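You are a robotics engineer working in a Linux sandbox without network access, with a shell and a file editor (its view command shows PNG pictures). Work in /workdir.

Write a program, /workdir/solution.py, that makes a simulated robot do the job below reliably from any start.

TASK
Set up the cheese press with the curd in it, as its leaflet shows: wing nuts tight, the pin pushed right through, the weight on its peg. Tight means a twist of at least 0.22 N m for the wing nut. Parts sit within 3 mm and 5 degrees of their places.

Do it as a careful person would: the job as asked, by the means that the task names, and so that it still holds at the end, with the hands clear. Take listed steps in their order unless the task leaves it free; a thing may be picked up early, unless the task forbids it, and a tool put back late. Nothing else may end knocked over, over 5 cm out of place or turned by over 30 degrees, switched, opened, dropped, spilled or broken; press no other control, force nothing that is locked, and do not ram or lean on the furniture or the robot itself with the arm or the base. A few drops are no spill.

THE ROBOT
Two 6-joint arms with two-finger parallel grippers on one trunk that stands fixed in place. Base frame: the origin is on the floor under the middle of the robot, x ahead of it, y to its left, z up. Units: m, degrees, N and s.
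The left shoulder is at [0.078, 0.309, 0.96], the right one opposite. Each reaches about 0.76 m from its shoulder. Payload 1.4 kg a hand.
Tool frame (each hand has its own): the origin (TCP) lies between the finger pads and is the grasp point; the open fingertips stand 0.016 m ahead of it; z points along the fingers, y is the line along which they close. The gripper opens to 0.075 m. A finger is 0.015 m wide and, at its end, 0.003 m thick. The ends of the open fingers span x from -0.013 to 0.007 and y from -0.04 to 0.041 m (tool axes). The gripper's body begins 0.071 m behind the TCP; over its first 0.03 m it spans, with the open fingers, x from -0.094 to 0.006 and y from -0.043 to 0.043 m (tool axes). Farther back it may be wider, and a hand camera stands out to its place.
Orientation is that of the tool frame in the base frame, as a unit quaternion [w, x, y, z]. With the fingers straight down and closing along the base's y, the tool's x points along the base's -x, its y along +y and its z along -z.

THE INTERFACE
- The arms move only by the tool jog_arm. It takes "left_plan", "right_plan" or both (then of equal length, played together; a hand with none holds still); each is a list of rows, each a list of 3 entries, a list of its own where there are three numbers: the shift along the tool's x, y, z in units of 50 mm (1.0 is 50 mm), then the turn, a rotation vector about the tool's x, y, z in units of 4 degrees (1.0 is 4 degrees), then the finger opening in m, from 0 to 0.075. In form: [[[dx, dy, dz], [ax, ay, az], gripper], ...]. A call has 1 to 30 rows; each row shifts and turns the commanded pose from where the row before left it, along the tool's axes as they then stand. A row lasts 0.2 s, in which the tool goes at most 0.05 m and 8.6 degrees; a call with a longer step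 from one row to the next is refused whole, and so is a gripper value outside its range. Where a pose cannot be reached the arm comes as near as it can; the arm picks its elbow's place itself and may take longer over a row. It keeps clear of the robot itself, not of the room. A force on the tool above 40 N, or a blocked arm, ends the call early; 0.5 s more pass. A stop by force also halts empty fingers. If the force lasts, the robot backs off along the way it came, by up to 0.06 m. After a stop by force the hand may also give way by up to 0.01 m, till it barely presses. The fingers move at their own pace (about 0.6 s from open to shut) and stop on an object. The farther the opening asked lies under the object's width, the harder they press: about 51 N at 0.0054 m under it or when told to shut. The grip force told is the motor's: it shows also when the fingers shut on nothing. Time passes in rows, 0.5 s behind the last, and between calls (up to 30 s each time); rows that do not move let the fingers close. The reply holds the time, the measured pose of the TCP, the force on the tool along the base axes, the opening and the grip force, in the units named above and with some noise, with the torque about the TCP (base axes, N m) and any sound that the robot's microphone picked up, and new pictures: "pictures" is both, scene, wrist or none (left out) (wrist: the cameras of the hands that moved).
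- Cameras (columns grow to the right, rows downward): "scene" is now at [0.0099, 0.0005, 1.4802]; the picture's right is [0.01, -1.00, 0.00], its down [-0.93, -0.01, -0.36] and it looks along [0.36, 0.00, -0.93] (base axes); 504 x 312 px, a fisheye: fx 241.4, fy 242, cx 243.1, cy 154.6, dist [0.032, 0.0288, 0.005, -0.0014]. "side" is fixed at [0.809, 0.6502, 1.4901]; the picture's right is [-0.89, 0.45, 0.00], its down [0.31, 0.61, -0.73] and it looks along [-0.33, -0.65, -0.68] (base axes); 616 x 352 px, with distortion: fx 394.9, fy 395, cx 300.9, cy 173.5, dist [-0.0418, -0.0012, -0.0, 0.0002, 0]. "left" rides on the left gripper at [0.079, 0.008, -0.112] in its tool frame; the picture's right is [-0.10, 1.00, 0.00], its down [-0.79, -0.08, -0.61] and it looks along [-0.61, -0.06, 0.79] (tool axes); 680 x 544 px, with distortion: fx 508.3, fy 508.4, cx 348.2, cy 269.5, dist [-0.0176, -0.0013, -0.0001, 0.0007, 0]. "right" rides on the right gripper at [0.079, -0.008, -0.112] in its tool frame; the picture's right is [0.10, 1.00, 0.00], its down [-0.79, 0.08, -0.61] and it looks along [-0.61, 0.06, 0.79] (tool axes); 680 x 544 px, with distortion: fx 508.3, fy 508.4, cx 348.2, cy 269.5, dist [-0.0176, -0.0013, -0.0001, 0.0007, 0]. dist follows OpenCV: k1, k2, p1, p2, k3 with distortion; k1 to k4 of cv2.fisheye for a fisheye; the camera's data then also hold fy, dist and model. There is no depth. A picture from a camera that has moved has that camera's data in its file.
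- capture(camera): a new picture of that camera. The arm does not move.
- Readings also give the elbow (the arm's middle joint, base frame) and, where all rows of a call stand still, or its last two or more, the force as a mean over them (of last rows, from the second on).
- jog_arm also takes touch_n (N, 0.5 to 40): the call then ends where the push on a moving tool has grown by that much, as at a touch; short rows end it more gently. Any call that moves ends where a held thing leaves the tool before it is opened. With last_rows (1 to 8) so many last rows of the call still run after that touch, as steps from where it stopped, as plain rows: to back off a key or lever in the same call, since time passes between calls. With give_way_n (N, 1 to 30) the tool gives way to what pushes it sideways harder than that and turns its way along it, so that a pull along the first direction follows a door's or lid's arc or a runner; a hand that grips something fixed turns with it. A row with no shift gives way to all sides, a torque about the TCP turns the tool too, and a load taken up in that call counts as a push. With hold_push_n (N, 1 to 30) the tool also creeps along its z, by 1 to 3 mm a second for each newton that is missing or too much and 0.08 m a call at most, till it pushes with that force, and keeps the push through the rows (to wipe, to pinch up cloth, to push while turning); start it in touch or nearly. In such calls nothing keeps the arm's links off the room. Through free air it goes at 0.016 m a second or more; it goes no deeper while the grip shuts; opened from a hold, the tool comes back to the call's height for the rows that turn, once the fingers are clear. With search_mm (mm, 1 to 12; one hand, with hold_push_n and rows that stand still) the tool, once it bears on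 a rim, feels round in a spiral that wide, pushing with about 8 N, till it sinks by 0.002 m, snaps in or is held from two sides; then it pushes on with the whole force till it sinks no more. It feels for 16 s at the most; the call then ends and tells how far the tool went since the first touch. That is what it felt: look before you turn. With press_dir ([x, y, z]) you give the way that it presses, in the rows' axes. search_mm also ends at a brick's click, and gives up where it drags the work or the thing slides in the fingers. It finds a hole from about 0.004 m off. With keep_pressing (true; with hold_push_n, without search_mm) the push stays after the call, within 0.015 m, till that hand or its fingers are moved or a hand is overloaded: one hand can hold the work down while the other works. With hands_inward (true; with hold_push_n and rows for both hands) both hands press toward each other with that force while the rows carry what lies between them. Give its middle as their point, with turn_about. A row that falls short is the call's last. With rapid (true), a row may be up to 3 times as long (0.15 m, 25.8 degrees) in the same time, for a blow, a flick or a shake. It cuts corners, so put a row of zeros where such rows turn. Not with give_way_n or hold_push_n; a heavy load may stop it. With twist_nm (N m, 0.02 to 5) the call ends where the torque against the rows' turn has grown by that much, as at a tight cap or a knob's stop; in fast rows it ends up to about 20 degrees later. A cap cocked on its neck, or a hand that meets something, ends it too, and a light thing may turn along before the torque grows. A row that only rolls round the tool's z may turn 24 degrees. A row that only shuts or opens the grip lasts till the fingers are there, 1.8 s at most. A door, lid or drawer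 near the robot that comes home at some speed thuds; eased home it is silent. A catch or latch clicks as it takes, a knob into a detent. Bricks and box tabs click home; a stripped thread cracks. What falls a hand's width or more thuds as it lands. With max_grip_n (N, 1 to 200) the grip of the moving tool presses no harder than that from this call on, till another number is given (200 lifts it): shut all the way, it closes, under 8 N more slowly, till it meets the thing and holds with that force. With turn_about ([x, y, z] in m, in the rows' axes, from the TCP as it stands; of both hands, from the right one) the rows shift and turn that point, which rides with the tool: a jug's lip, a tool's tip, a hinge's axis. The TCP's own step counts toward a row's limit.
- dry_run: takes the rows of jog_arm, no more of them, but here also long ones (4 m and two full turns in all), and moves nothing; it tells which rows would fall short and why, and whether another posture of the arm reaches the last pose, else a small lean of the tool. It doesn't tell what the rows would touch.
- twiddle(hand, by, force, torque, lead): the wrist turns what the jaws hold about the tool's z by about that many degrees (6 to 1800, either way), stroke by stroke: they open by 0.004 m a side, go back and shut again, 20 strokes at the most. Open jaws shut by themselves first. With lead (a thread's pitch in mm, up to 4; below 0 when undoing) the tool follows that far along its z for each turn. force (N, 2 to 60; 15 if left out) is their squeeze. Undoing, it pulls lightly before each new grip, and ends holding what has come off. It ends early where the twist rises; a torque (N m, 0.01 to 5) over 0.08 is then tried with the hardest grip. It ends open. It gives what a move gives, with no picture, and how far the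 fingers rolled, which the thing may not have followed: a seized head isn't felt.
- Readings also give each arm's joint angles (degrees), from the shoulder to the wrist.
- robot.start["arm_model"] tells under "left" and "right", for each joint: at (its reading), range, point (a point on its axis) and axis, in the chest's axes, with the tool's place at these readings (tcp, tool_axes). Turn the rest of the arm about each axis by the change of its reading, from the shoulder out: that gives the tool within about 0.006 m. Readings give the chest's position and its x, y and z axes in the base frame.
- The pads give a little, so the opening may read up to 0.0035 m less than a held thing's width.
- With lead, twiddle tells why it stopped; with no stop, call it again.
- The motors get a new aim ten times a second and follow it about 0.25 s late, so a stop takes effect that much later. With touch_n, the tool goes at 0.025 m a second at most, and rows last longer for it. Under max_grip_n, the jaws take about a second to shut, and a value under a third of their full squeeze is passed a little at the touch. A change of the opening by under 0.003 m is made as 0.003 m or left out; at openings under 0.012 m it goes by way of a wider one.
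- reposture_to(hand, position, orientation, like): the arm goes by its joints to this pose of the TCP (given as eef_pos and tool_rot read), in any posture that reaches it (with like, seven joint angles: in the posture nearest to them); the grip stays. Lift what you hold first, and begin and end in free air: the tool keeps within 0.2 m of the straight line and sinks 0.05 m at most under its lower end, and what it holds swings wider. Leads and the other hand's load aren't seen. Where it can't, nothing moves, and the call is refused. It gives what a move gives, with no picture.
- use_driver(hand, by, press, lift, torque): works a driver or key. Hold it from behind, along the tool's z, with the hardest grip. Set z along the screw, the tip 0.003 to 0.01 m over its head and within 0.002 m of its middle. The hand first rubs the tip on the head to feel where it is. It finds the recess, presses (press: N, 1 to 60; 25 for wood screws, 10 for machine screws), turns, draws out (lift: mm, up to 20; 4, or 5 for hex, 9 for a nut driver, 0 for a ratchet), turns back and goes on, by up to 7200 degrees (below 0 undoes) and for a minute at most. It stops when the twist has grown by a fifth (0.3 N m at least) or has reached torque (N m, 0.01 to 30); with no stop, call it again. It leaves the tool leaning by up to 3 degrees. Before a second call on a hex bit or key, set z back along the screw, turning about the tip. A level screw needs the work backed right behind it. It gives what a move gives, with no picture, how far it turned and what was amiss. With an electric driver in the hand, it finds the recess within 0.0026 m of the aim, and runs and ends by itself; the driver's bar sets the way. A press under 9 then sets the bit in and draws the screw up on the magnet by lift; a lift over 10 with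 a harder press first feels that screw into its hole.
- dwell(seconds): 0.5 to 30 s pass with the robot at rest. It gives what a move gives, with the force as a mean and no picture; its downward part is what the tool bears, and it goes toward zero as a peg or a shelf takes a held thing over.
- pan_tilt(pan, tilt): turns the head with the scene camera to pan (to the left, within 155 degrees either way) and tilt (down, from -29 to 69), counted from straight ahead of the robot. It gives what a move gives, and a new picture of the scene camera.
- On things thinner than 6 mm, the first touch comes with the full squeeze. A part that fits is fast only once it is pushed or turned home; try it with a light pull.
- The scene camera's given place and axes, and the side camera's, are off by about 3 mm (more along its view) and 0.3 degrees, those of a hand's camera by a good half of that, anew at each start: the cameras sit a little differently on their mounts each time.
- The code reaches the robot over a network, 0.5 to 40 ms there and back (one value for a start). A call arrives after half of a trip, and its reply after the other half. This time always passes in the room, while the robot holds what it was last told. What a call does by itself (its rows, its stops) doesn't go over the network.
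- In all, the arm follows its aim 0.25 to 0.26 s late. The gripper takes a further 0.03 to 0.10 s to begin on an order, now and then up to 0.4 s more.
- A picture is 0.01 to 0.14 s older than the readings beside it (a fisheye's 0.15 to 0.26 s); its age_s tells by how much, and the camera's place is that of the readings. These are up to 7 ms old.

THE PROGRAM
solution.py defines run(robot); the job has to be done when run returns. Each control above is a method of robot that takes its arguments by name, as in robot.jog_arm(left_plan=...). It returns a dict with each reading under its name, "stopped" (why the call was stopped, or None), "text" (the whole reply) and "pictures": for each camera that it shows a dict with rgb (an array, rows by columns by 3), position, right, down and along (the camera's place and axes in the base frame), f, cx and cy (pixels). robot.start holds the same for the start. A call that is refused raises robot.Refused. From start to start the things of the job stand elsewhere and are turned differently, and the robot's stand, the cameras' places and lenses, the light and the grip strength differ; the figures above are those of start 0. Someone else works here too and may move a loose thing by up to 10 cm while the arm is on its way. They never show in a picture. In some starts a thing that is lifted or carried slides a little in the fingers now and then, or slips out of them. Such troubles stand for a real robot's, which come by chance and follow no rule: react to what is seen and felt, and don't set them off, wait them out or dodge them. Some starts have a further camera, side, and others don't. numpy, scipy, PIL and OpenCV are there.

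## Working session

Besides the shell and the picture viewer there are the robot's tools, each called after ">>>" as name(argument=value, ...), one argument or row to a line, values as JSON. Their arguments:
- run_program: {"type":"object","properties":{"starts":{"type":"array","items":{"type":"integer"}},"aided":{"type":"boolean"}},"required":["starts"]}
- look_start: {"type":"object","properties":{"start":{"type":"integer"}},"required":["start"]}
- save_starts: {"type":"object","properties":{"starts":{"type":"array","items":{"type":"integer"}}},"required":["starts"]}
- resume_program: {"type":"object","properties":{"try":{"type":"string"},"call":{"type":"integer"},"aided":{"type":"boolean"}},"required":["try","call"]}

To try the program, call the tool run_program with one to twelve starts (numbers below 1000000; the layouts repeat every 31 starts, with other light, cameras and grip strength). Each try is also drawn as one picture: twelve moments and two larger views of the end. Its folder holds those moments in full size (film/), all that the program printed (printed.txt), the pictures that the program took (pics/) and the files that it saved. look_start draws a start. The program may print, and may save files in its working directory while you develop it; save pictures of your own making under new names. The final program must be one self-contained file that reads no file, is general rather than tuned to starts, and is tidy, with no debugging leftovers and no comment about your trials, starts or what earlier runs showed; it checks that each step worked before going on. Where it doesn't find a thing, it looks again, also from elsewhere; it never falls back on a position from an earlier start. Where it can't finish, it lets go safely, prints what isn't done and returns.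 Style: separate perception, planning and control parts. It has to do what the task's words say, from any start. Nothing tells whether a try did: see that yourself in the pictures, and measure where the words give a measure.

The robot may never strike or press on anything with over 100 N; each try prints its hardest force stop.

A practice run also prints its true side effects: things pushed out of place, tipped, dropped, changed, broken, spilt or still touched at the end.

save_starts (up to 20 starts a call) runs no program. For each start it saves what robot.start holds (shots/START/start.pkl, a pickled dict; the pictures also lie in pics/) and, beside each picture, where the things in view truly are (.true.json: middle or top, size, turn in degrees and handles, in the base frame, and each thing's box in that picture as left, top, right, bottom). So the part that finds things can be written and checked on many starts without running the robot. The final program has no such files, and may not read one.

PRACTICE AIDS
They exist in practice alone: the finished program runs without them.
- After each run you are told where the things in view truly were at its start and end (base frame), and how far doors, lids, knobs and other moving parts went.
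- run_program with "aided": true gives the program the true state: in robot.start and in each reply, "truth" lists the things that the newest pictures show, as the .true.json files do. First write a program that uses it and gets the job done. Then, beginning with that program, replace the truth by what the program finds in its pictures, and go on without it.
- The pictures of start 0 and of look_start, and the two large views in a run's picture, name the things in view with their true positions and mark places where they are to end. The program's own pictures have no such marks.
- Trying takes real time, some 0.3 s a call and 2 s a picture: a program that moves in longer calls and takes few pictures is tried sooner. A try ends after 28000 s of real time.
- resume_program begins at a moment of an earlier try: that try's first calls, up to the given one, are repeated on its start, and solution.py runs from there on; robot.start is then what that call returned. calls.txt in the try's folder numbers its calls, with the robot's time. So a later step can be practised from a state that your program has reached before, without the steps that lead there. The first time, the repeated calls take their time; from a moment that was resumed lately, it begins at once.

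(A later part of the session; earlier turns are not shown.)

View /workdir/tmp/a.png

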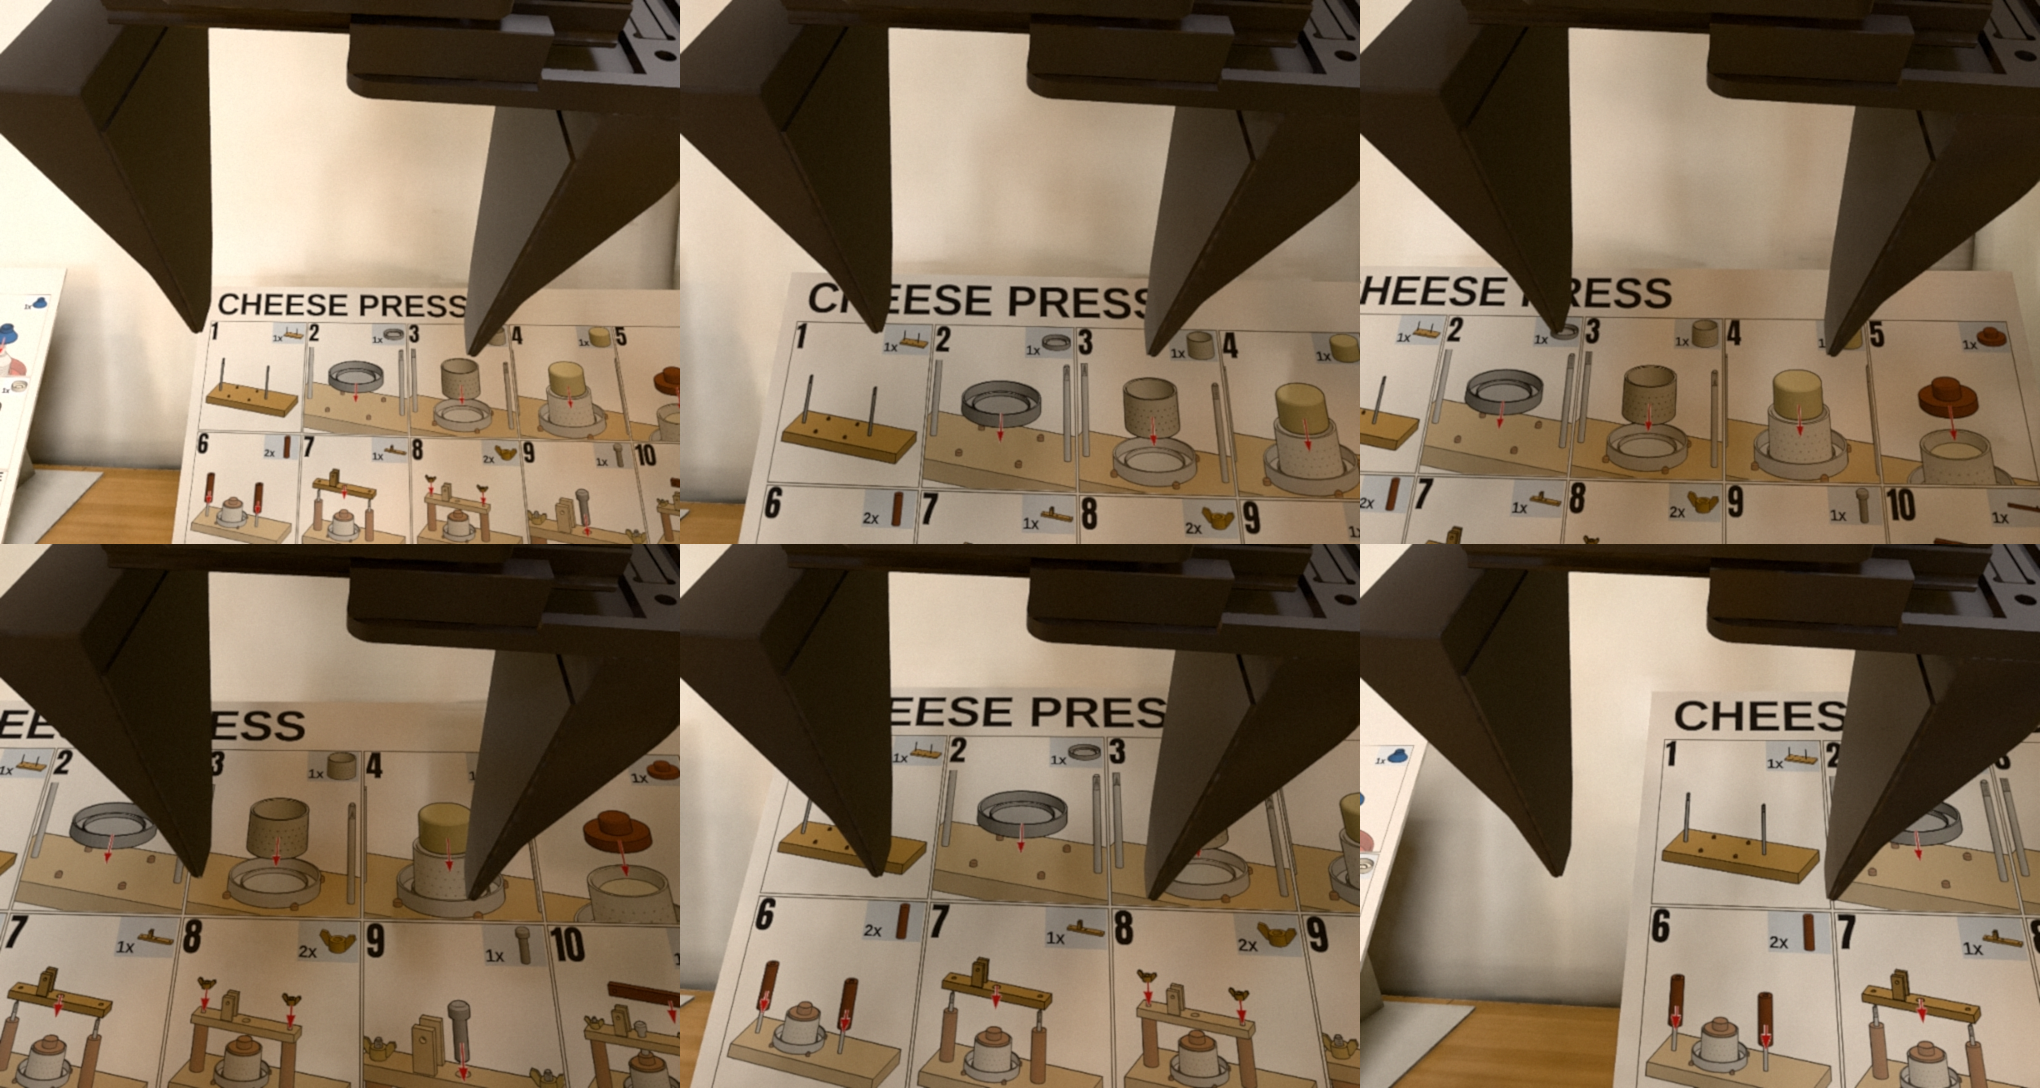

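```bash
cd /workdir; cat >> dev/xlib.py <<'EOF'
class Kin:
    J=[0,1,3,4,5,6]
    def __init__(s,start,h):
        m=start['arm_model'][h]
        s.at=np.radians(np.array(m['at']))[s.J]
        s.lim=np.radians(np.array(m['range']))[s.J]
        c=np.array(start['chest position']); A=np.array(start['chest axes']).T
        s.pt=np.array(m['point'])[s.J]@A.T+c
        ax=np.array(m['axis'])[s.J]@A.T; s.ax=ax/np.linalg.norm(ax,axis=1)[:,None]
        s.p0=A@np.array(m['tcp'])+c
        u,_,vt=np.linalg.svd(A@np.array(m['tool_axes']).T); s.R0=u@vt
    def fk(s,q,full=False):
        R=np.eye(3); t=np.zeros(3); pts=[]; axs=[]
        for i in range(6):
            pts.append(R@s.pt[i]+t); axs.append(R@s.ax[i])
            Ri=cv2.Rodrigues(s.ax[i]*(q[i]-s.at[i]))[0]
            t=t+R@(s.pt[i]-Ri@s.pt[i]); R=R@Ri
        p=R@s.p0+t; R=R@s.R0
        if full: return p,R,np.array(pts),np.array(axs)
        return p,R
    def ik(s,p,R,q0=None):
        q=np.array(s.at if q0 is None else q0,float)
        for it in range(60):
            pc,Rc,pts,axs=s.fk(q,True)
            e=np.r_[p-pc,0.2*Rot.from_matrix(R@Rc.T).as_rotvec()]
            if np.linalg.norm(e)<1e-5: break
            Jm=np.vstack([np.cross(axs,pc-pts).T,0.2*axs.T])
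            dq=np.linalg.solve(Jm.T@Jm+1e-5*np.eye(6),Jm.T@e)
            dq*=min(1,0.4/np.abs(dq).max())
            q=q+dq
        return q,np.linalg.norm(e)
EOF
python3 -c "
import sys; sys.path.insert(0,'dev')
from xlib import *
np.set_printoptions(suppress=True,precision=4,linewidth=150)
st=pickle.load(open('shots/4/start.pkl','rb'))
k=Kin(st,'right')
for tag,r in pickle.load(open('runs/004_start4/log.pkl','rb')):
    q=np.radians(r['right_joint angles'])[k.J]
    p,R=k.fk(q)
    print(tag,(p-r['right_eef_pos'])*1000,np.degrees(Rot.from_matrix(R@quat2R(r['right_tool_rot']).T).as_rotvec()))
print(r.keys())
print(r['pictures']['right'].keys(), r['pictures']['right']['position'],r['pictures']['right']['along'])
print(r['truth'][:2])
for h in ('left','right'):
  k=Kin(st,h); 
  for q in ([0,0,90,90,90,0],[0,0,90,0,90,0]):
    p,R,pts,axs=k.fk(np.radians(q),True); print(h,p,R,pts,axs,sep='\n')
"

```

```text
a [ 0.1033  0.1035 -0.3007] [-0.0026  0.0539  0.0267]
same [ 0.1605  0.1557 -0.2415] [0.0729 0.0063 0.0522]
same [ 0.1605  0.1557 -0.2415] [0.0729 0.0063 0.0522]
same [ 0.1605  0.1557 -0.2415] [0.0729 0.0063 0.0522]
leaf [-0.2127 -0.2337  0.0309] [-0.0234 -0.0706  0.0364]
leaf [-0.0433 -0.1183 -0.6497] [-0.0173  0.0644  0.0336]
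leaf [ 0.332  -0.0389  0.0481] [0.0145 0.0415 0.0417]
leaf [ 0.1627  0.1736 -0.0282] [-0.0379  0.0251  0.003 ]
leaf [0.1307 0.6039 0.3204] [ 0.0511 -0.0508  0.0961]
leaf [ 0.2499 -0.4139  0.249 ] [-0.0175 -0.0985 -0.0442]
leaf [ 0.32   -0.0604 -0.2103] [ 0.0016  0.0341 -0.0711]
dict_keys(['stopped', 'text', 't', 'left_eef_pos', 'left_tool_rot', 'left_wrist_force', 'left_mean force', 'left_wrist_torque', 'left_finger_gap', 'left_gripper_force', 'left_joint angles', 'left_elbow', 'right_eef_pos', 'right_tool_rot', 'right_wrist_force', 'right_mean force', 'right_wrist_torque', 'right_finger_gap', 'right_gripper_force', 'right_joint angles', 'right_elbow', "right joints allow a turn about the tool's z of", 'chest position', 'chest axes', 'head pan, tilt', 'truth', 'pictures'])
dict_keys(['position', 'right', 'down', 'along', 'f', 'cx', 'cy', 'fy', 'dist', 'model', 'age_s', 'rgb']) [ 0.4924 -0.1591  0.967 ] [ 0.9902  0.0848 -0.1112]
[{'name': 'cheese press base', 'centre': [0.49, -0.005, 0.817], 'size': [0.3, 0.13, 0.155], 'yaw': -176.0, 'tilt': 0, 'foot_top_z': [0.74, 0.895]}, {'name': 'whey dish', 'centre': [0.581, 0.387, 0.759], 'size': [0.1, 0.1, 0.018], 'yaw': -115.0, 'tilt': 0, 'foot_top_z': [0.75, 0.768]}]
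left
[0.281  0.3    1.0436]
[[-1.      0.0001 -0.    ]
 [ 0.0001  1.     -0.0001]
 [ 0.     -0.0001 -1.    ]]
[[0.06   0.3    0.919 ]
 [0.08   0.3    0.9599]
 [0.08   0.3    1.2239]
 [0.325  0.3    1.2838]
 [0.3645 0.3    1.2099]
 [0.325  0.3    1.1745]]
[[ 0.      0.     -1.    ]
 [ 0.0001  1.      0.    ]
 [ 0.0001  1.     -0.    ]
 [ 0.0001  1.      0.    ]
 [ 1.     -0.0001 -0.    ]
 [ 0.      0.0001  1.    ]]
left
[0.5653 0.3    1.2398]
[[-0.      0.0002  1.    ]
 [ 0.0001  1.     -0.0002]
 [-1.      0.0001 -0.    ]]
[[0.06   0.3    0.919 ]
 [0.08   0.3    0.9599]
 [0.08   0.3    1.2239]
 [0.325  0.3    1.2838]
 [0.399  0.2999 1.3233]
 [0.4343 0.3    1.2838]]
[[ 0.      0.     -1.    ]
 [ 0.0001  1.      0.    ]
 [ 0.0001  1.     -0.    ]
 [ 0.0001  1.      0.    ]
 [ 0.     -0.      1.    ]
 [-1.      0.0002  0.    ]]
right
[ 0.281  -0.3     1.0436]
[[-1.      0.      0.    ]
 [ 0.      1.      0.0001]
 [-0.      0.0001 -1.    ]]
[[ 0.06   -0.3     0.919 ]
 [ 0.08   -0.3     0.9599]
 [ 0.08   -0.2999  1.2239]
 [ 0.325  -0.3     1.2839]
 [ 0.3645 -0.3     1.2099]
 [ 0.325  -0.3     1.1746]]
[[ 0.      0.      1.    ]
 [-0.      1.      0.    ]
 [-0.      1.      0.    ]
 [-0.      1.     -0.    ]
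 [-1.     -0.     -0.    ]
 [ 0.      0.0001 -1.    ]]
right
[ 0.5653 -0.3     1.2399]
[[ 0.     -0.0001  1.    ]
 [ 0.      1.      0.0001]
 [-1.      0.      0.    ]]
[[ 0.06   -0.3     0.919 ]
 [ 0.08   -0.3     0.9599]
 [ 0.08   -0.2999  1.2239]
 [ 0.325  -0.3     1.2839]
 [ 0.399  -0.3     1.3234]
 [ 0.4343 -0.3     1.2839]]
[[ 0.      0.      1.    ]
 [-0.      1.      0.    ]
 [-0.      1.      0.    ]
 [-0.      1.     -0.    ]
 [ 0.      0.     -1.    ]
 [ 1.      0.0001  0.    ]]
```

```bash
cd /workdir; cat >> dev/xlib.py <<'EOF'
CAMP={'left':np.array([0.079,0.008,-0.112]),'right':np.array([0.079,-0.008,-0.112])}
class Y(X):
    def __init__(s,robot):
        X.__init__(s,robot); s.k={h:Kin(robot.start,h) for h in('left','right')}
        s.q={h:s.k[h].ik(*s.cmd[h])[0] for h in s.k}
    def solve(s,h,p,R,m=3):
        k=s.k[h]
        b=k.pt[0]; az=np.arctan2(p[1]-b[1],p[0]-b[0])*k.ax[0][2]
        q,e=k.ik(np.array(p,float),R,np.r_[az,np.radians([40,80,50,90,0])])
        m=np.radians(m)
        if e>1e-4 or (q<k.lim[:,0]+m).any() or (q>k.lim[:,1]-m).any() or q[2]<np.radians(22): return None
        return q
    def goq(s,h,q1,g=None,pictures='none',still=1,tag='',**kw):
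        k=s.k[h]; q0=s.q[h]
        if g is not None: s.grip[h]=g
        n=1
        while True:
            P=[k.fk(q0+(q1-q0)*i/n) for i in range(n+1)]
            rows=[]
            for (p0,R0),(p1,R1) in zip(P,P[1:]): rows+=s.rows(p0,R0,p1,R1,s.grip[h])
            if len(rows)==n: break
            n+=1
        rows+=[[[0,0,0],[0,0,0],s.grip[h]]]*still
        while rows:
            r=s.r.jog_arm(**{h+'_plan':rows[:30]},pictures=pictures if len(rows)<=30 else 'none',**kw); rows=rows[30:]
            s.rec(r,tag)
        s.cmd[h]=P[-1]; s.q[h]=q1
        pm,Rm=s.pose(h); p,R=P[-1]
        print(tag,h,'t',r['t'],'err',np.round((pm-p)*1000,1),np.round(np.degrees(Rot.from_matrix(Rm@R.T).as_rotvec()),2),'dq',np.round(np.array(r[h+'_joint angles'])[k.J]-np.degrees(q1),1),'F',r[h+'_wrist_force'],r['stopped'], 'SHORT' if 'out of reach' in r['text'] else '')
        return r
    def goto(s,h,p,R,**kw):
        q=s.solve(h,p,R)
        if q is None: print('unreachable',h,p); return None
        return s.goq(h,q,**kw)
    def view(s,h,target,dist,yaw,pitch,roll=0,zmin=0.93,**kw):
        R=ori(yaw,pitch,roll)
        d=np.array([-0.40,0,0.92]); d/=np.linalg.norm(d)
        cam=np.array(target)-R@d*dist
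        p=cam-R@CAMP[h]
        if p[2]<zmin: return None
        q=s.solve(h,p,R)
        if q is None: return None
        return s.goq(h,q,pictures='wrist',**kw)
EOF
cp dev/xlib.py solution.py; cat >> solution.py <<'EOF'
def run(robot):
    x=Y(robot)
    rng=np.random.default_rng(0)
    x.goto('right',[0.2,-0.5,0.97],ori(-40,10))
    x.goto('left',[0.2,0.5,0.97],ori(40,10))
    for pan in (0,20,-20):
        x.rec(robot.pan_tilt(pan=pan,tilt=60),'scene')
    x.rec(robot.capture(camera='side'),'side')
    for y in (-0.42,-0.33,-0.24):
        x.goto('right',[0.62,y,0.90],ori(0,25),pictures='wrist',tag='leaf')
    for h,sg in (('right',-1),('left',1)):
        x.goto(h,[0.4,0.3*sg,1.0],ori(0,20))
        n=0
        while n<26:
            t=[rng.uniform(0.33,0.62),sg*rng.uniform(-0.05,0.45),0.76]
            az=np.degrees(np.arctan2(t[1]-0.3*sg,t[0]-0.06))
            r=x.view(h,t,rng.uniform(0.27,0.42),az+rng.uniform(-70,70),rng.uniform(-15,35),rng.uniform(-15,15),tag='survey',zmin=0.945)
            if r: n+=1
        x.goto(h,[0.2,0.5*sg,0.97],ori(40*sg,10))
    x.save()
EOF
```

```text
(no output)
```

>>> run_program(
  starts=[4],
  aided=true,
)

```text
start 4: the program ran to its end; ended at 140 s after 64 calls; force stops 1, the hardest at 40 N; side effects: none; picture: runs/005_start4/film.png
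truly, at the start (base frame, m): cheese press base middle [0.49, -0.005, 0.817], turned -176.0 degrees; whey dish middle [0.581, 0.387, 0.759], turned -115.0 degrees; cheese mould middle [0.597, 0.222, 0.776], turned 178.0 degrees; cheese curd middle [0.362, 0.333, 0.77], turned 171.0 degrees; round follower middle [0.478, 0.298, 0.763], turned 4.0 degrees; press pillar middle [0.464, 0.22, 0.796], turned 134.0 degrees; press pillar middle [0.37, 0.244, 0.796], turned 19.0 degrees; press bridge middle [0.48, -0.3, 0.78], turned -90.0 degrees; press plunger middle [0.33, 0.22, 0.769], turned 5.0 degrees; press lever middle [0.559, -0.222, 0.769], turned 73.0 degrees; pivot pin middle [0.297, -0.233, 0.758], turned 77.0 degrees; iron weight middle [0.296, -0.445, 0.76], turned 89.0 degrees; wing nut middle [0.39, -0.197, 0.759], turned 88.0 degrees; wing nut middle [0.424, -0.271, 0.759], turned -47.0 degrees; lever board middle [0.445, -0.3, 0.745], turned -90.0 degrees; curd board middle [0.491, 0.306, 0.753], turned -82.0 degrees
truly, at the end (base frame, m): cheese press base middle [0.49, -0.005, 0.817], turned -176.0 degrees; whey dish middle [0.581, 0.387, 0.759], turned -115.0 degrees; cheese mould middle [0.597, 0.222, 0.776], turned 178.0 degrees; cheese curd middle [0.362, 0.333, 0.77], turned 171.0 degrees; round follower middle [0.478, 0.298, 0.763], turned 4.0 degrees; press pillar middle [0.464, 0.22, 0.796], turned 134.0 degrees; press pillar middle [0.37, 0.244, 0.796], turned 19.0 degrees; press bridge middle [0.48, -0.3, 0.78], turned -90.0 degrees; press plunger middle [0.33, 0.22, 0.769], turned 5.0 degrees; press lever middle [0.559, -0.222, 0.769], turned 73.0 degrees; pivot pin middle [0.297, -0.233, 0.758], turned 77.0 degrees; iron weight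 middle [0.296, -0.445, 0.76], turned 89.0 degrees; wing nut middle [0.39, -0.197, 0.759], turned 88.0 degrees; wing nut middle [0.424, -0.271, 0.759], turned -47.0 degrees; lever board middle [0.445, -0.3, 0.745], turned -90.0 degrees; curd board middle [0.491, 0.306, 0.753], turned -82.0 degrees
 [-1.13  2.75 -1.83] dq [ 0.  -1.1  2.2  1.2 -1.6 -1.7] F [-6.6, 1.7, -2.4] None 
survey left t 80.1 err [-4.6 -2.6 -0.9] [ 0.8   0.95 -0.13] dq [ 0.7 -0.7  1.4 -0.2  1.1  0.6] F [-6.6, -2.8, -2.3] None 
survey left t 81.9 err [-6.5 -5.7 -8.1] [-0.5   3.24 -2.69] dq [ 0.5  1.6 -0.8  2.4 -1.5 -1.7] F [4.6, 0.4, 1.2] None 
survey left t 84.4 err [-7.9 -7.   0.2] [-1.01  2.29 -2.38] dq [ 0.7  0.4 -0.7  0.1 -2.6 -1.6] F [3.6, -5.3, 0.7] None 
survey left t 87.0 err [ -9.4  -1.  -10.6] [1.48 2.03 0.07] dq [1.2 0.8 1.5 0.1 0.1 1.3] F [0.2, -1.4, -3.2] None 
survey left t 91.4 err [-8.2 -6.9 -2.4] [-0.6   2.82 -2.88] dq [ 0.9  1.  -0.5  1.7 -1.5 -1.9] F [3.5, -2.4, 2.3] None 
survey left t 94.3 err [-7.7 -3.6  1.5] [-0.02  1.49 -0.05] dq [ 0.8 -0.5 -0.2  2.1  0.2  0.8] F [-1.1, -0.9, 0.6] None 
survey left t 96.5 err [-19.1   2.3  -6.2] [ 0.36  2.97 -2.8 ] dq [ 0.7 -1.3  2.   1.5 -2.3 -1.3] F [-3.0, 4.0, -2.5] None 
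survey left t 100.3 err [-9.3 -4.9 -3.1] [0.3  0.7  0.01] dq [ 1.1 -1.1  2.2 -0.5  0.4  1.1] F [-5.6, 0.2, -2.9] None 
survey left t 104.0 err [-8.  -2.4  0.3] [-1.18  0.71 -2.03] dq [ 0.3 -1.   1.7 -0.2 -1.4 -1.7] F [-7.0, 3.0, -2.0] None 
survey left t 106.6 err [-12.3  -2.3  -3.6] [-0.04  3.22 -0.11] dq [ 0.6  0.6  0.1  1.4 -2.3  0.8] F [4.0, -4.5, 1.9] None 
survey left t 110.1 err [ -3.  -12.8  -5.4] [-1.04  2.17 -2.62] dq [ 1.2  1.7 -0.9  0.1 -2.1 -1.4] F [5.2, -3.2, 1.7] None 
survey left t 113.9 err [-7.3 -2.9 -2.6] [ 0.64  2.27 -0.21] dq [ 1.   1.  -0.4  1.9 -0.1  0.8] F [2.4, -2.6, 1.9] None 
survey left t 115.4 err [-11.8  -3.3  -1.1] [ 0.2   2.69 -1.87] dq [ 0.9  0.2 -0.7  2.5 -1.9 -0. ] F [3.5, -2.3, 1.8] None 
survey left t 119.2 err [-10.6  -9.1  -3.4] [-1.11  1.41 -3.05] dq [ 1.2 -0.9  1.6 -0.3 -1.8 -1.6] F [-5.8, 2.2, -2.9] None 
survey left t 123.4 err [-7.8  3.2 -1.2] [0.61 0.74 0.33] dq [ 0.1 -1.1  1.8  0.1  0.2  0.5] F [-5.5, 2.4, -3.2] None 
survey left t 125.9 err [-4.  -7.1 -4.7] [-1.16  3.12 -2.74] dq [ 0.8  1.7 -0.8  2.  -1.5 -1.7] F [4.7, -0.5, 2.6] None 
survey left t 128.9 err [-14.6   1.2   2.5] [-1.03  2.54 -2.64] dq [ 0.8 -2.   1.6 -0.6 -2.9 -1.7] F [-1.0, 5.8, -2.8] None 
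survey left t 133.3 err [-3.5 -2.6 -2.3] [0.99 1.04 0.09] dq [ 0.6 -0.8  1.8 -0.6  1.5  0.6] F [-10.0, -4.0, -2.8] None 
survey left t 136.3 err [-5.5 -2.2 -4.3] [ 0.02  2.54 -2.03] dq [ 0.1  1.5 -0.8  1.9 -1.7 -1.6] F [5.3, -2.3, 3.5] None 
 left t 139.6 err [4.7 3.2 0.4] [-0.35  0.91 -2.3 ] dq [ 0.9  2.  -1.8  0.7  0.2 -1.5] F [1.5, 1.9, 0.4] None
```

```bash
cd /workdir; head -36 runs/005_start4/printed.txt | cut -c1-220; python3 -c "
import cv2,numpy as np,glob
fs=sorted(glob.glob('runs/005_start4/pics/*_right.png'))
print(fs[:5])
ims=[cv2.imread(f)[::-1,::-1][200:] for f in fs[1:4]]
cv2.imwrite('tmp/a.png',cv2.resize(np.vstack(ims),None,fx=1.6,fy=1.6,interpolation=cv2.INTER_CUBIC))"
```

```text
 right t 3.5 err [10.1  9.9  1.1] [1.13 1.31 0.63] dq [ 3.4  1.2 -1.2  1.6  0.8  2.7] F [-2.5, 1.2, -0.7] stopped in row 14 (right hand): the arm was blocked; the commanded pose is now the measured one 
 left t 5.4 err [-1.5  0.6  0.7] [-0.33  1.62 -1.28] dq [ 0.5  1.  -1.   1.2  0.9 -0.9] F [3.0, 2.9, 2.7] None 
unreachable right [0.62, -0.42, 0.9]
leaf right t 10.4 err [-394.3 -160.5   72.9] [  6.08  16.86 -37.15] dq [-45.1 -63.   76.1   4.6  -0.2  -7.7] F [3.6, -1.7, 3.1] stopped in row 3 (right hand): the arm was blocked; the commanded pose is now the measured o
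leaf right t 11.7 err [-342.7 -180.4   71.2] [  6.51  17.46 -36.93] dq [-36.6 -65.5  81.2   2.4  -2.5   1.3] F [2.6, -2.5, 1.5] None 
 right t 13.1 err [-172.8 -114.6   46.3] [  4.84  13.98 -38.26] dq [-34.9 -14.5   2.9  26.2   0.3   3.6] F [0.3, 2.4, -3.5] None SHORT
survey right t 13.9 err [-142.  -124.4   51.5] [ 9.2  3.8 -4.8] dq [-38.8 -17.    5.4  14.2 -12.  -32.9] F [0.8, -0.5, -1.6] None SHORT
survey right t 17.6 err [-128.4 -125.3   90.2] [ 8.62  4.64 -6.8 ] dq [ -5.  -39.8  24.9  12.6  -9.2   2.8] F [-1.2, -2.6, -3.4] None 
survey right t 20.2 err [-142.5 -134.8   50.6] [ 7.4   3.09 -4.66] dq [-25.6 -27.1  29.7   6.6  -9.2 -20.6] F [-4.3, 2.9, -4.4] None 
survey right t 21.0 err [106.6  73.4  31.4] [ 23.94   5.14 -11.68] dq [ 10.3  27.9 -34.3  17.  -17.1  24.2] F [-4.5, 2.2, -3.8] None SHORT
survey right t 21.8 err [-39.9  50.9  27.9] [  2.61 -12.53  48.47] dq [  6.6 -10.8   8.2   3.7  -8.9 -43.3] F [-5.5, 4.1, -5.2] None SHORT
survey right t 23.9 err [-224.   -29.2   27.8] [  4.21 -13.38  48.2 ] dq [ 12.8 -54.1  38.2   0.2  -9.4 -34.2] F [1.4, 0.2, 2.7] None 
survey right t 26.5 err [-190.9 -136.8    7.6] [15.03 -3.61  3.08] dq [ 57.5 -51.3  30.   19.7  14.8  54.3] F [2.8, 0.2, 1.5] None SHORT
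survey right t 28.7 err [-188.4 -125.9   -4.9] [13.06 -3.27  2.34] dq [-31.  -44.2  50.4   0.5 -17.5 -32.8] F [-2.7, 2.7, -2.9] None 
survey right t 30.6 err [-74.6 -75.    5.8] [17.78 -0.75 22.15] dq [-48.3  27.2 -16.   25.8 -25.1 -70.1] F [0.9, 2.7, 0.1] stopped in row 7 (right hand): the arm was blocked; the commanded pose is now the measured one 
survey right t 33.0 err [-144.1  -25.6   51.7] [18.19  2.39 22.22] dq [-10.2 -36.4  22.8   6.  -26.2 -27.2] F [0.3, -1.7, -2.7] None 
survey right t 34.8 err [-99.  -38.   21.5] [16.57  0.32 21.46] dq [-23.6 -10.8   7.3   9.7 -23.7 -41.7] F [-3.1, 3.3, -3.4] None 
survey right t 37.8 err [-108.9 -121.5   47. ] [ 21.58   6.33 -46.7 ] dq [-42.  -24.5   7.9  17.7 -20.9   7.9] F [2.6, -1.9, 2.3] None SHORT
survey right t 39.9 err [-285.3    3.     1.5] [ 18.86  11.3  -26.81] dq [-31.5 -40.1  56.3   5.2  -8.8  -4.5] F [1.2, -0.4, 1.1] stopped in row 8 (right hand): the force on the tool passed its limit at 40 N (the reading
survey right t 42.2 err [ -51.6 -146.5   93.4] [21.34 11.27 -3.72] dq [-29.3 -24.9  14.4  11.5 -27.7 -21.4] F [-5.1, -1.5, -3.6] None SHORT
survey right t 44.2 err [ -85.9 -132.5   11.9] [21.21 12.7  -7.46] dq [-31.6  -6.4   8.9  12.7 -21.2 -23.4] F [-5.4, 2.0, -3.3] None 
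survey right t 46.0 err [ -92.3 -124.8  -11.2] [20.04 10.95 -4.97] dq [-30.7   5.9  -2.2  16.  -17.4 -24.3] F [0.3, 0.5, 2.3] None 
survey right t 46.9 err [   0.5 -148.3  -25.7] [ 21.05   1.61 -11.03] dq [-39.7  14.6  -8.1   2.  -16.6 -30.5] F [4.7, -2.1, 2.8] None SHORT
survey right t 49.1 err [   1.1 -169.3   11.4] [ 20.45   4.08 -11.77] dq [-33.7  -4.5   4.6   2.9 -21.7 -21. ] F [-7.9, 1.6, -3.2] None 
survey right t 51.2 err [ -13.5 -135.2  -36.3] [20.67  5.52 -8.27] dq [-31.4  21.6 -13.3  13.7 -19.4 -23.2] F [6.2, -1.8, 0.6] None 
survey right t 52.5 err [ -69.2 -114.6  -28.4] [ 28.55 -12.22  16.85] dq [-30.8   2.9  10.4   0.7 -29.2 -51.6] F [3.9, -3.1, 1.8] stopped in row 4 (right hand): the arm was blocked; the commanded pose is now the measured
survey right t 54.8 err [-42.  -91.6 -43.9] [ 33.76  22.75 -22.26] dq [-30.3  28.1 -17.5  26.9 -22.4  -6.7] F [-1.0, 1.8, 0.4] stopped in row 9 (right hand): the arm was blocked (forearm on something outside); the comman
survey right t 56.0 err [-41.2 -52.8 -44.6] [ 34.94  17.47 -26.18] dq [-27.2  25.2 -13.9  20.4 -24.   -4.5] F [-1.6, 7.3, 1.0] None SHORT
survey right t 56.7 err [-162.5 -179.8  -62.7] [ 48.91  18.07 -38.45] dq [-53.9  -4.3  27.    8.  -40.6 -20.3] F [-5.9, 6.1, -0.5] None SHORT
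survey right t 57.5 err [  66.7 -119.5  -45.2] [ 36.97  28.83 -20.21] dq [-41.4  62.7 -42.8  25.4 -25.2 -21.4] F [5.7, -0.4, 1.8] None SHORT
survey right t 59.0 err [ 119.8 -141.    41.6] [ 35.82  28.44 -21.36] dq [-82.6  54.3 -37.9  24.5 -51.4 -50.8] F [1.4, -4.6, 1.9] None 
survey right t 60.8 err [ 62.6 -51.1 -13.3] [ 33.15  28.22 -13.51] dq [-11.6  56.5 -37.2  22.6 -11.    0.5] F [0.7, 9.6, 1.5] stopped in row 6 (right hand): the arm was blocked (forearm on something outside); the command
 right t 61.6 err [ 62.4  90.9 -31.2] [42.95 -1.26 40.35] dq [ 13.9  30.4 -15.4  25.3 -24.8 -32.4] F [3.6, -2.9, 0.2] None SHORT
 left t 64.1 err [-14.4  -4.1  -5.9] [-0.68  2.51 -2.1 ] dq [ 0.3 -0.9  2.   1.5 -1.3 -1.5] F [-5.1, 1.7, -2.9] None 
survey left t 65.5 err [-7.5  0.6 -5. ] [ 1.36  2.6  -1.65] dq [ 0.5  1.1 -0.7  2.5  0.3 -1.4] F [5.5, -1.3, 2.6] None 
survey left t 67.1 err [-6.7 -2.  -4.4] [0.69 1.39 0.45] dq [ 0.6 -0.5  1.3 -0.   1.1  0.8] F [-4.2, -0.8, -2.1] None 
['runs/005_start4/pics/000_right.png', 'runs/005_start4/pics/008_right.png', 'runs/005_start4/pics/009_right.png', 'runs/005_start4/pics/011_right.png', 'runs/005_start4/pics/012_right.png']
```

View /workdir/tmp/a.png

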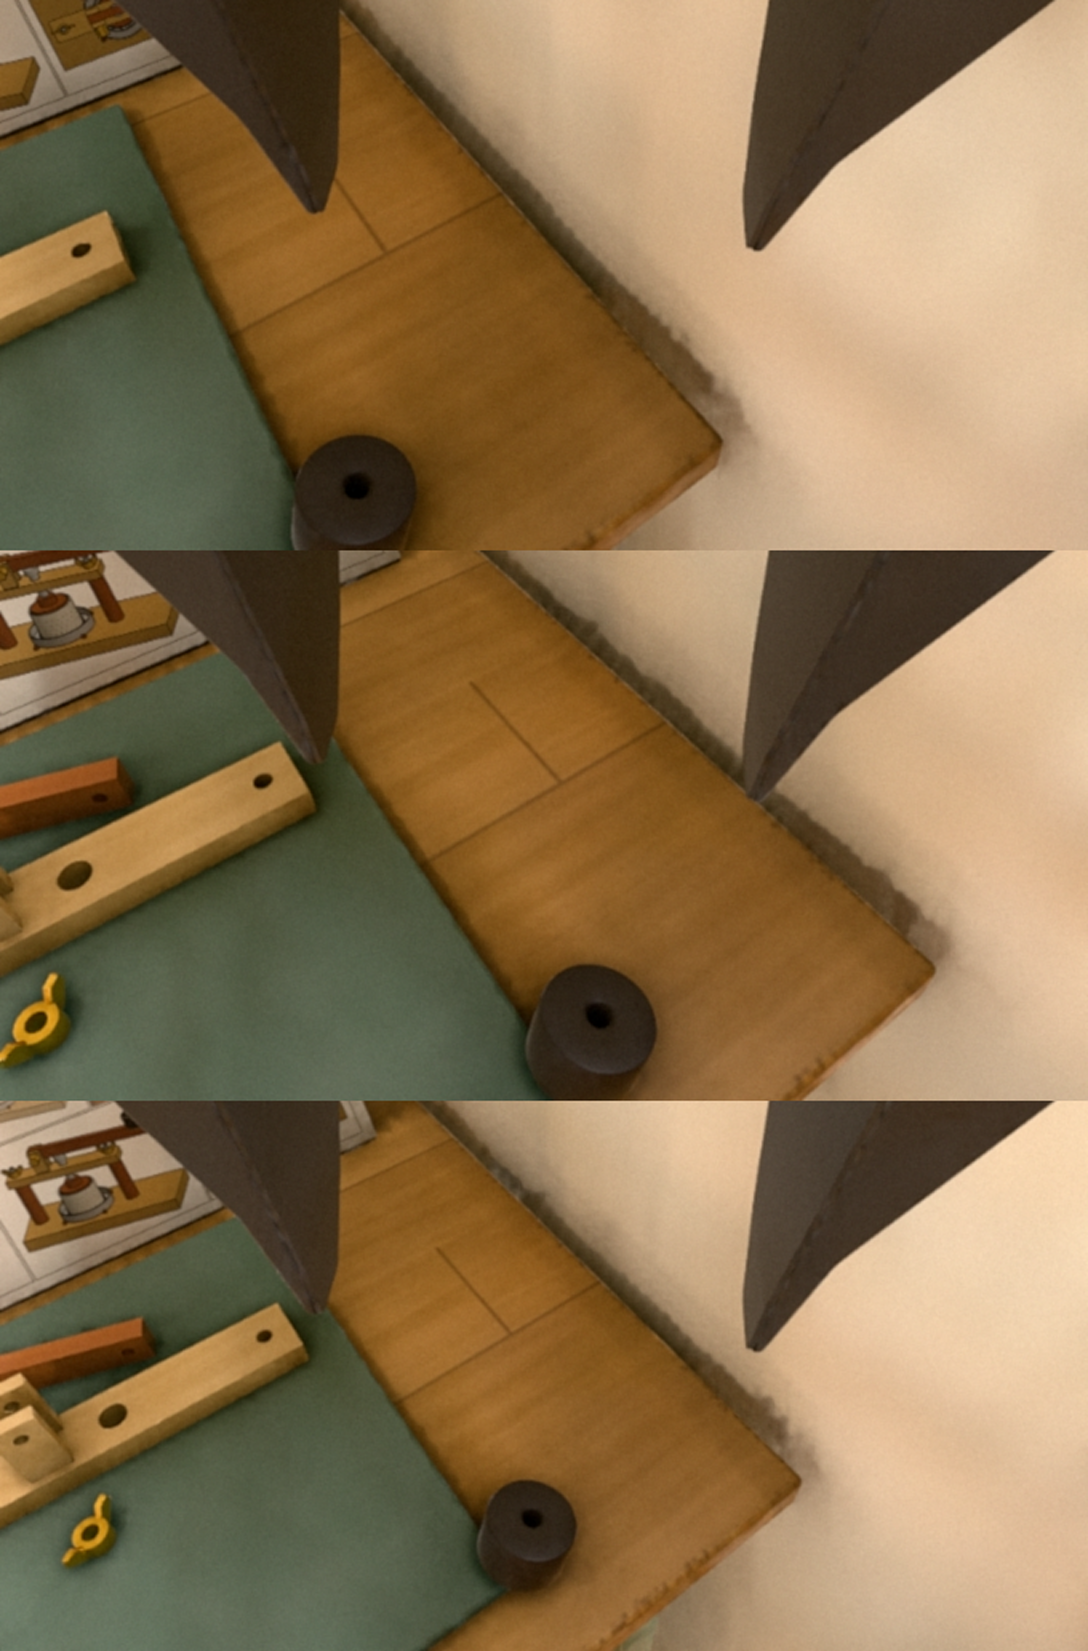

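```bash
cd /workdir; cat >> dev/xlib.py <<'EOF'
class Cam:
    def __init__(s,d):
        s.p=np.array(d['position'],float); R=np.array([d['right'],d['down'],d['along']],float).T
        u,_,vt=np.linalg.svd(R); s.R=u@vt
        s.fx=d['f']; s.fy=d.get('fy',d['f']); s.cx=d['cx']; s.cy=d['cy']; s.d=np.array(d.get('dist',[0]*5),float); s.fish=d.get('model')=='fisheye'
        s.rgb=d.get('rgb')
    def proj(s,P):
        Q=(np.asarray(P,float)-s.p)@s.R
        return s.projc(Q)
    def projc(s,Q):
        z=np.maximum(Q[...,2],1e-4)
        x=Q[...,0]/z; y=Q[...,1]/z; r2=x*x+y*y; d=s.d
        if s.fish:
            r=np.sqrt(r2)+1e-12; t=np.arctan(r); t2=t*t
            k=t*(1+t2*(d[0]+t2*(d[1]+t2*(d[2]+t2*d[3]))))/r; xd=x*k; yd=y*k
        else:
            r2=np.minimum(r2,4)
            k=1+r2*(d[0]+r2*(d[1]+r2*d[4]))
            xd=x*k+2*d[2]*x*y+d[3]*(r2+2*x*x); yd=y*k+d[2]*(r2+2*y*y)+2*d[3]*x*y
        return np.stack([s.fx*xd+s.cx,s.fy*yd+s.cy],-1)
    def norm(s,uv):
        K=np.array([[s.fx,0,s.cx],[0,s.fy,s.cy],[0,0,1]]); uv=np.asarray(uv,float).reshape(-1,1,2)
        return (cv2.fisheye.undistortPoints(uv,K,s.d) if s.fish else cv2.undistortPoints(uv,K,s.d)).reshape(-1,2)
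    def ray(s,uv):
        n=s.norm(uv); return np.c_[n,np.ones(len(n))]@s.R.T
    def onz(s,uv,z):
        d=s.ray(uv); return s.p+d*((z-s.p[2])/d[:,2])[:,None]
    def top(s,z=0.74,x=(0.15,0.95),y=(-0.9,0.8),res=0.002):
        xs=np.arange(x[1],x[0],-res); ys=np.arange(y[1],y[0],-res)
        P=np.stack([*np.meshgrid(xs,ys,indexing='ij'),np.full((len(xs),len(ys)),z)],-1)
        uv=s.proj(P).astype(np.float32)
        return cv2.remap(s.rgb,uv[...,0],uv[...,1],cv2.INTER_CUBIC)
EOF
cat > tmp/t1.py <<'EOF'
import sys; sys.path.insert(0,'dev')
from xlib import *
ims=[]
for s in [0,2,4,9,12,14,18,19,23,24,26,28]:
    d=pickle.load(open(f'shots/{s}/start.pkl','rb'))
    c=Cam(d['pictures']['scene']); im=c.top(res=0.003)[...,::-1].copy()
    for y in np.arange(-0.8,0.8,0.2):
        u=int((0.8-y)/0.003); cv2.line(im,(u,0),(u,8),(0,255,255)); cv2.putText(im,'%.1f'%y,(u-10,20),0,0.35,(0,255,255))
    for x in np.arange(0.2,0.9,0.1):
        v=int((0.95-x)/0.003); cv2.line(im,(0,v),(8,v),(0,255,255)); cv2.putText(im,'%.1f'%x,(10,v+3),0,0.35,(0,255,255))
    cv2.putText(im,str(s),(520,250),0,0.7,(0,255,255),2); ims.append(im)
cv2.imwrite('tmp/a.png',np.vstack([np.hstack(ims[i:i+3]) for i in range(0,12,3)]))
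L=pickle.load(open('runs/005_start4/log.pkl','rb'))
for i in (0,6,9,18): print(L[i][1]['stopped'], [l for l in L[i][1]['text'].split('\n') if 'reach' in l or 'right_eef' in l or 'right_elbow' in l])
EOF
python3 tmp/t1.py
```

```text
stopped in row 14 (right hand): the arm was blocked; the commanded pose is now the measured one ['right_eef_pos: [0.2101, -0.4901, 0.9711]', 'right_elbow: [0.0589, -0.2991, 1.2229]']
stopped in row 3 (right hand): the arm was blocked; the commanded pose is now the measured one ['right_eef_pos: [0.2257, -0.4905, 0.9729]', 'right_elbow: [0.0689, -0.3102, 1.224]']
None ['right_eef_pos: [0.2259, -0.4138, 1.0465]', 'right_elbow: [0.0438, -0.289, 1.2211]', 'right hand out of reach, approached as far as the arm can: row 1 (row 1: joint 4 at its end (1 is at the shoulder); short by 0.007 m and 6.0 degrees)']
None ['right_eef_pos: [0.2653, -0.2468, 0.9991]', 'right_elbow: [-0.013, -0.311, 1.2069]']
```

View /workdir/tmp/a.png

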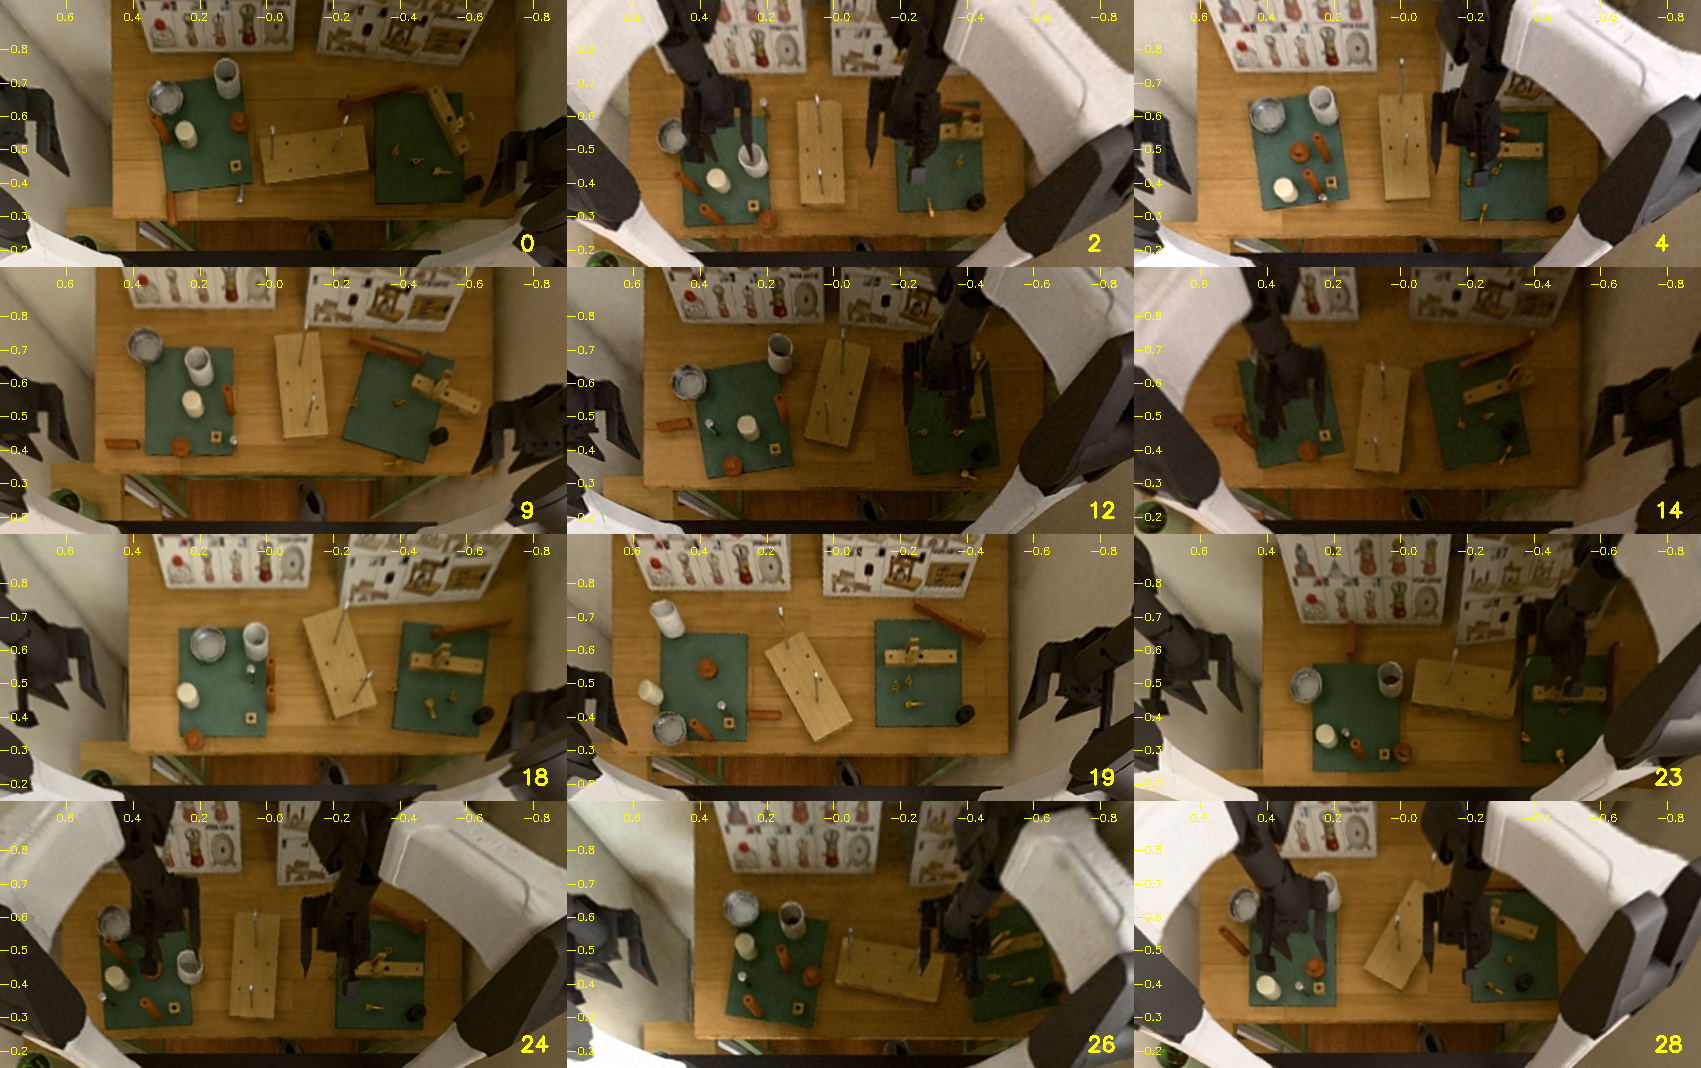

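```bash
cd /workdir; python3 - <<'EOF'
s=open('dev/xlib.py').read()
s=s.replace("""            s.rec(r,tag)
        s.cmd[h]=P[-1]; s.q[h]=q1
        pm,Rm=s.pose(h); p,R=P[-1]""","""            s.rec(r,tag)
            if r['stopped'] or 'out of reach' in r['text']: break
        s.cmd[h]=P[-1]; s.q[h]=q1
        if r['stopped'] or 'out of reach' in r['text']:
            s.cmd[h]=s.pose(h); s.q[h]=np.radians(r[h+'_joint angles'])[k.J]
        r['qcmd']=s.q[h].copy(); r['hand']=h
        pm,Rm=s.pose(h); p,R=P[-1]""")
s=s.replace("if p[2]<zmin: return None","if p[2]<zmin or (p+R@[-0.09,0,-0.2])[1]<-0.45 or p[1]<-0.45 or (p+R@[-0.09,0,-0.1])[0]>0.68: return None")
open('dev/xlib.py','w').write(s)
EOF
cp dev/xlib.py solution.py; cat >> solution.py <<'EOF'
def run(robot):
    x=Y(robot)
    rng=np.random.default_rng(1)
    x.goto('right',[0.2,-0.33,0.97],ori(0,10))
    x.goto('left',[0.2,0.5,0.97],ori(40,10))
    for pan in (0,20,-20):
        x.rec(robot.pan_tilt(pan=pan,tilt=60),'scene')
    for y in (-0.40,-0.31,-0.22):
        x.goto('right',[0.60,y,0.87],ori(0,32),pictures='wrist',tag='leaf')
    for h,sg,T in (('right',-1,[[0.48,-0.3,0.78],[0.48,-0.26,0.79],[0.559,-0.222,0.77],[0.58,-0.13,0.77],[0.297,-0.233,0.758],[0.296,-0.445,0.76],[0.39,-0.197,0.759],[0.424,-0.271,0.759]]),
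                   ('left',1,[[0.581,0.387,0.76],[0.597,0.222,0.78],[0.362,0.333,0.77],[0.478,0.298,0.763],[0.464,0.22,0.8],[0.33,0.22,0.77]])):
        x.goto(h,[0.4,0.3*sg,0.95],ori(0,20))
        for t in T:
            n=0
            for i in range(300):
                az=np.degrees(np.arctan2(t[1]-0.3*sg,t[0]-0.06))
                r=x.view(h,t,rng.uniform(0.19,0.27),az+rng.uniform(-80,80),rng.uniform(-25,45),rng.uniform(-15,15),tag='survey',zmin=0.87 if h=='right' else 0.885)
                if r: n+=1
                if n==4: break
        x.goto(h,[0.35,0.3*sg,0.97],ori(0,20))
        for t in ([0.45,0,0.83],[0.6,0,0.83],[0.4,0,0.77]):
            n=0
            for i in range(300):
                az=np.degrees(np.arctan2(t[1]-0.3*sg,t[0]-0.06))
                r=x.view(h,t,rng.uniform(0.2,0.33),az+rng.uniform(-40,40),rng.uniform(0,50),rng.uniform(-15,15),tag='survey',zmin=0.95)
                if r: n+=1
                if n==2: break
        x.goto(h,[0.25,0.33*sg,0.97],ori(0,10))
    x.save()
EOF
```

```text
(no output)
```

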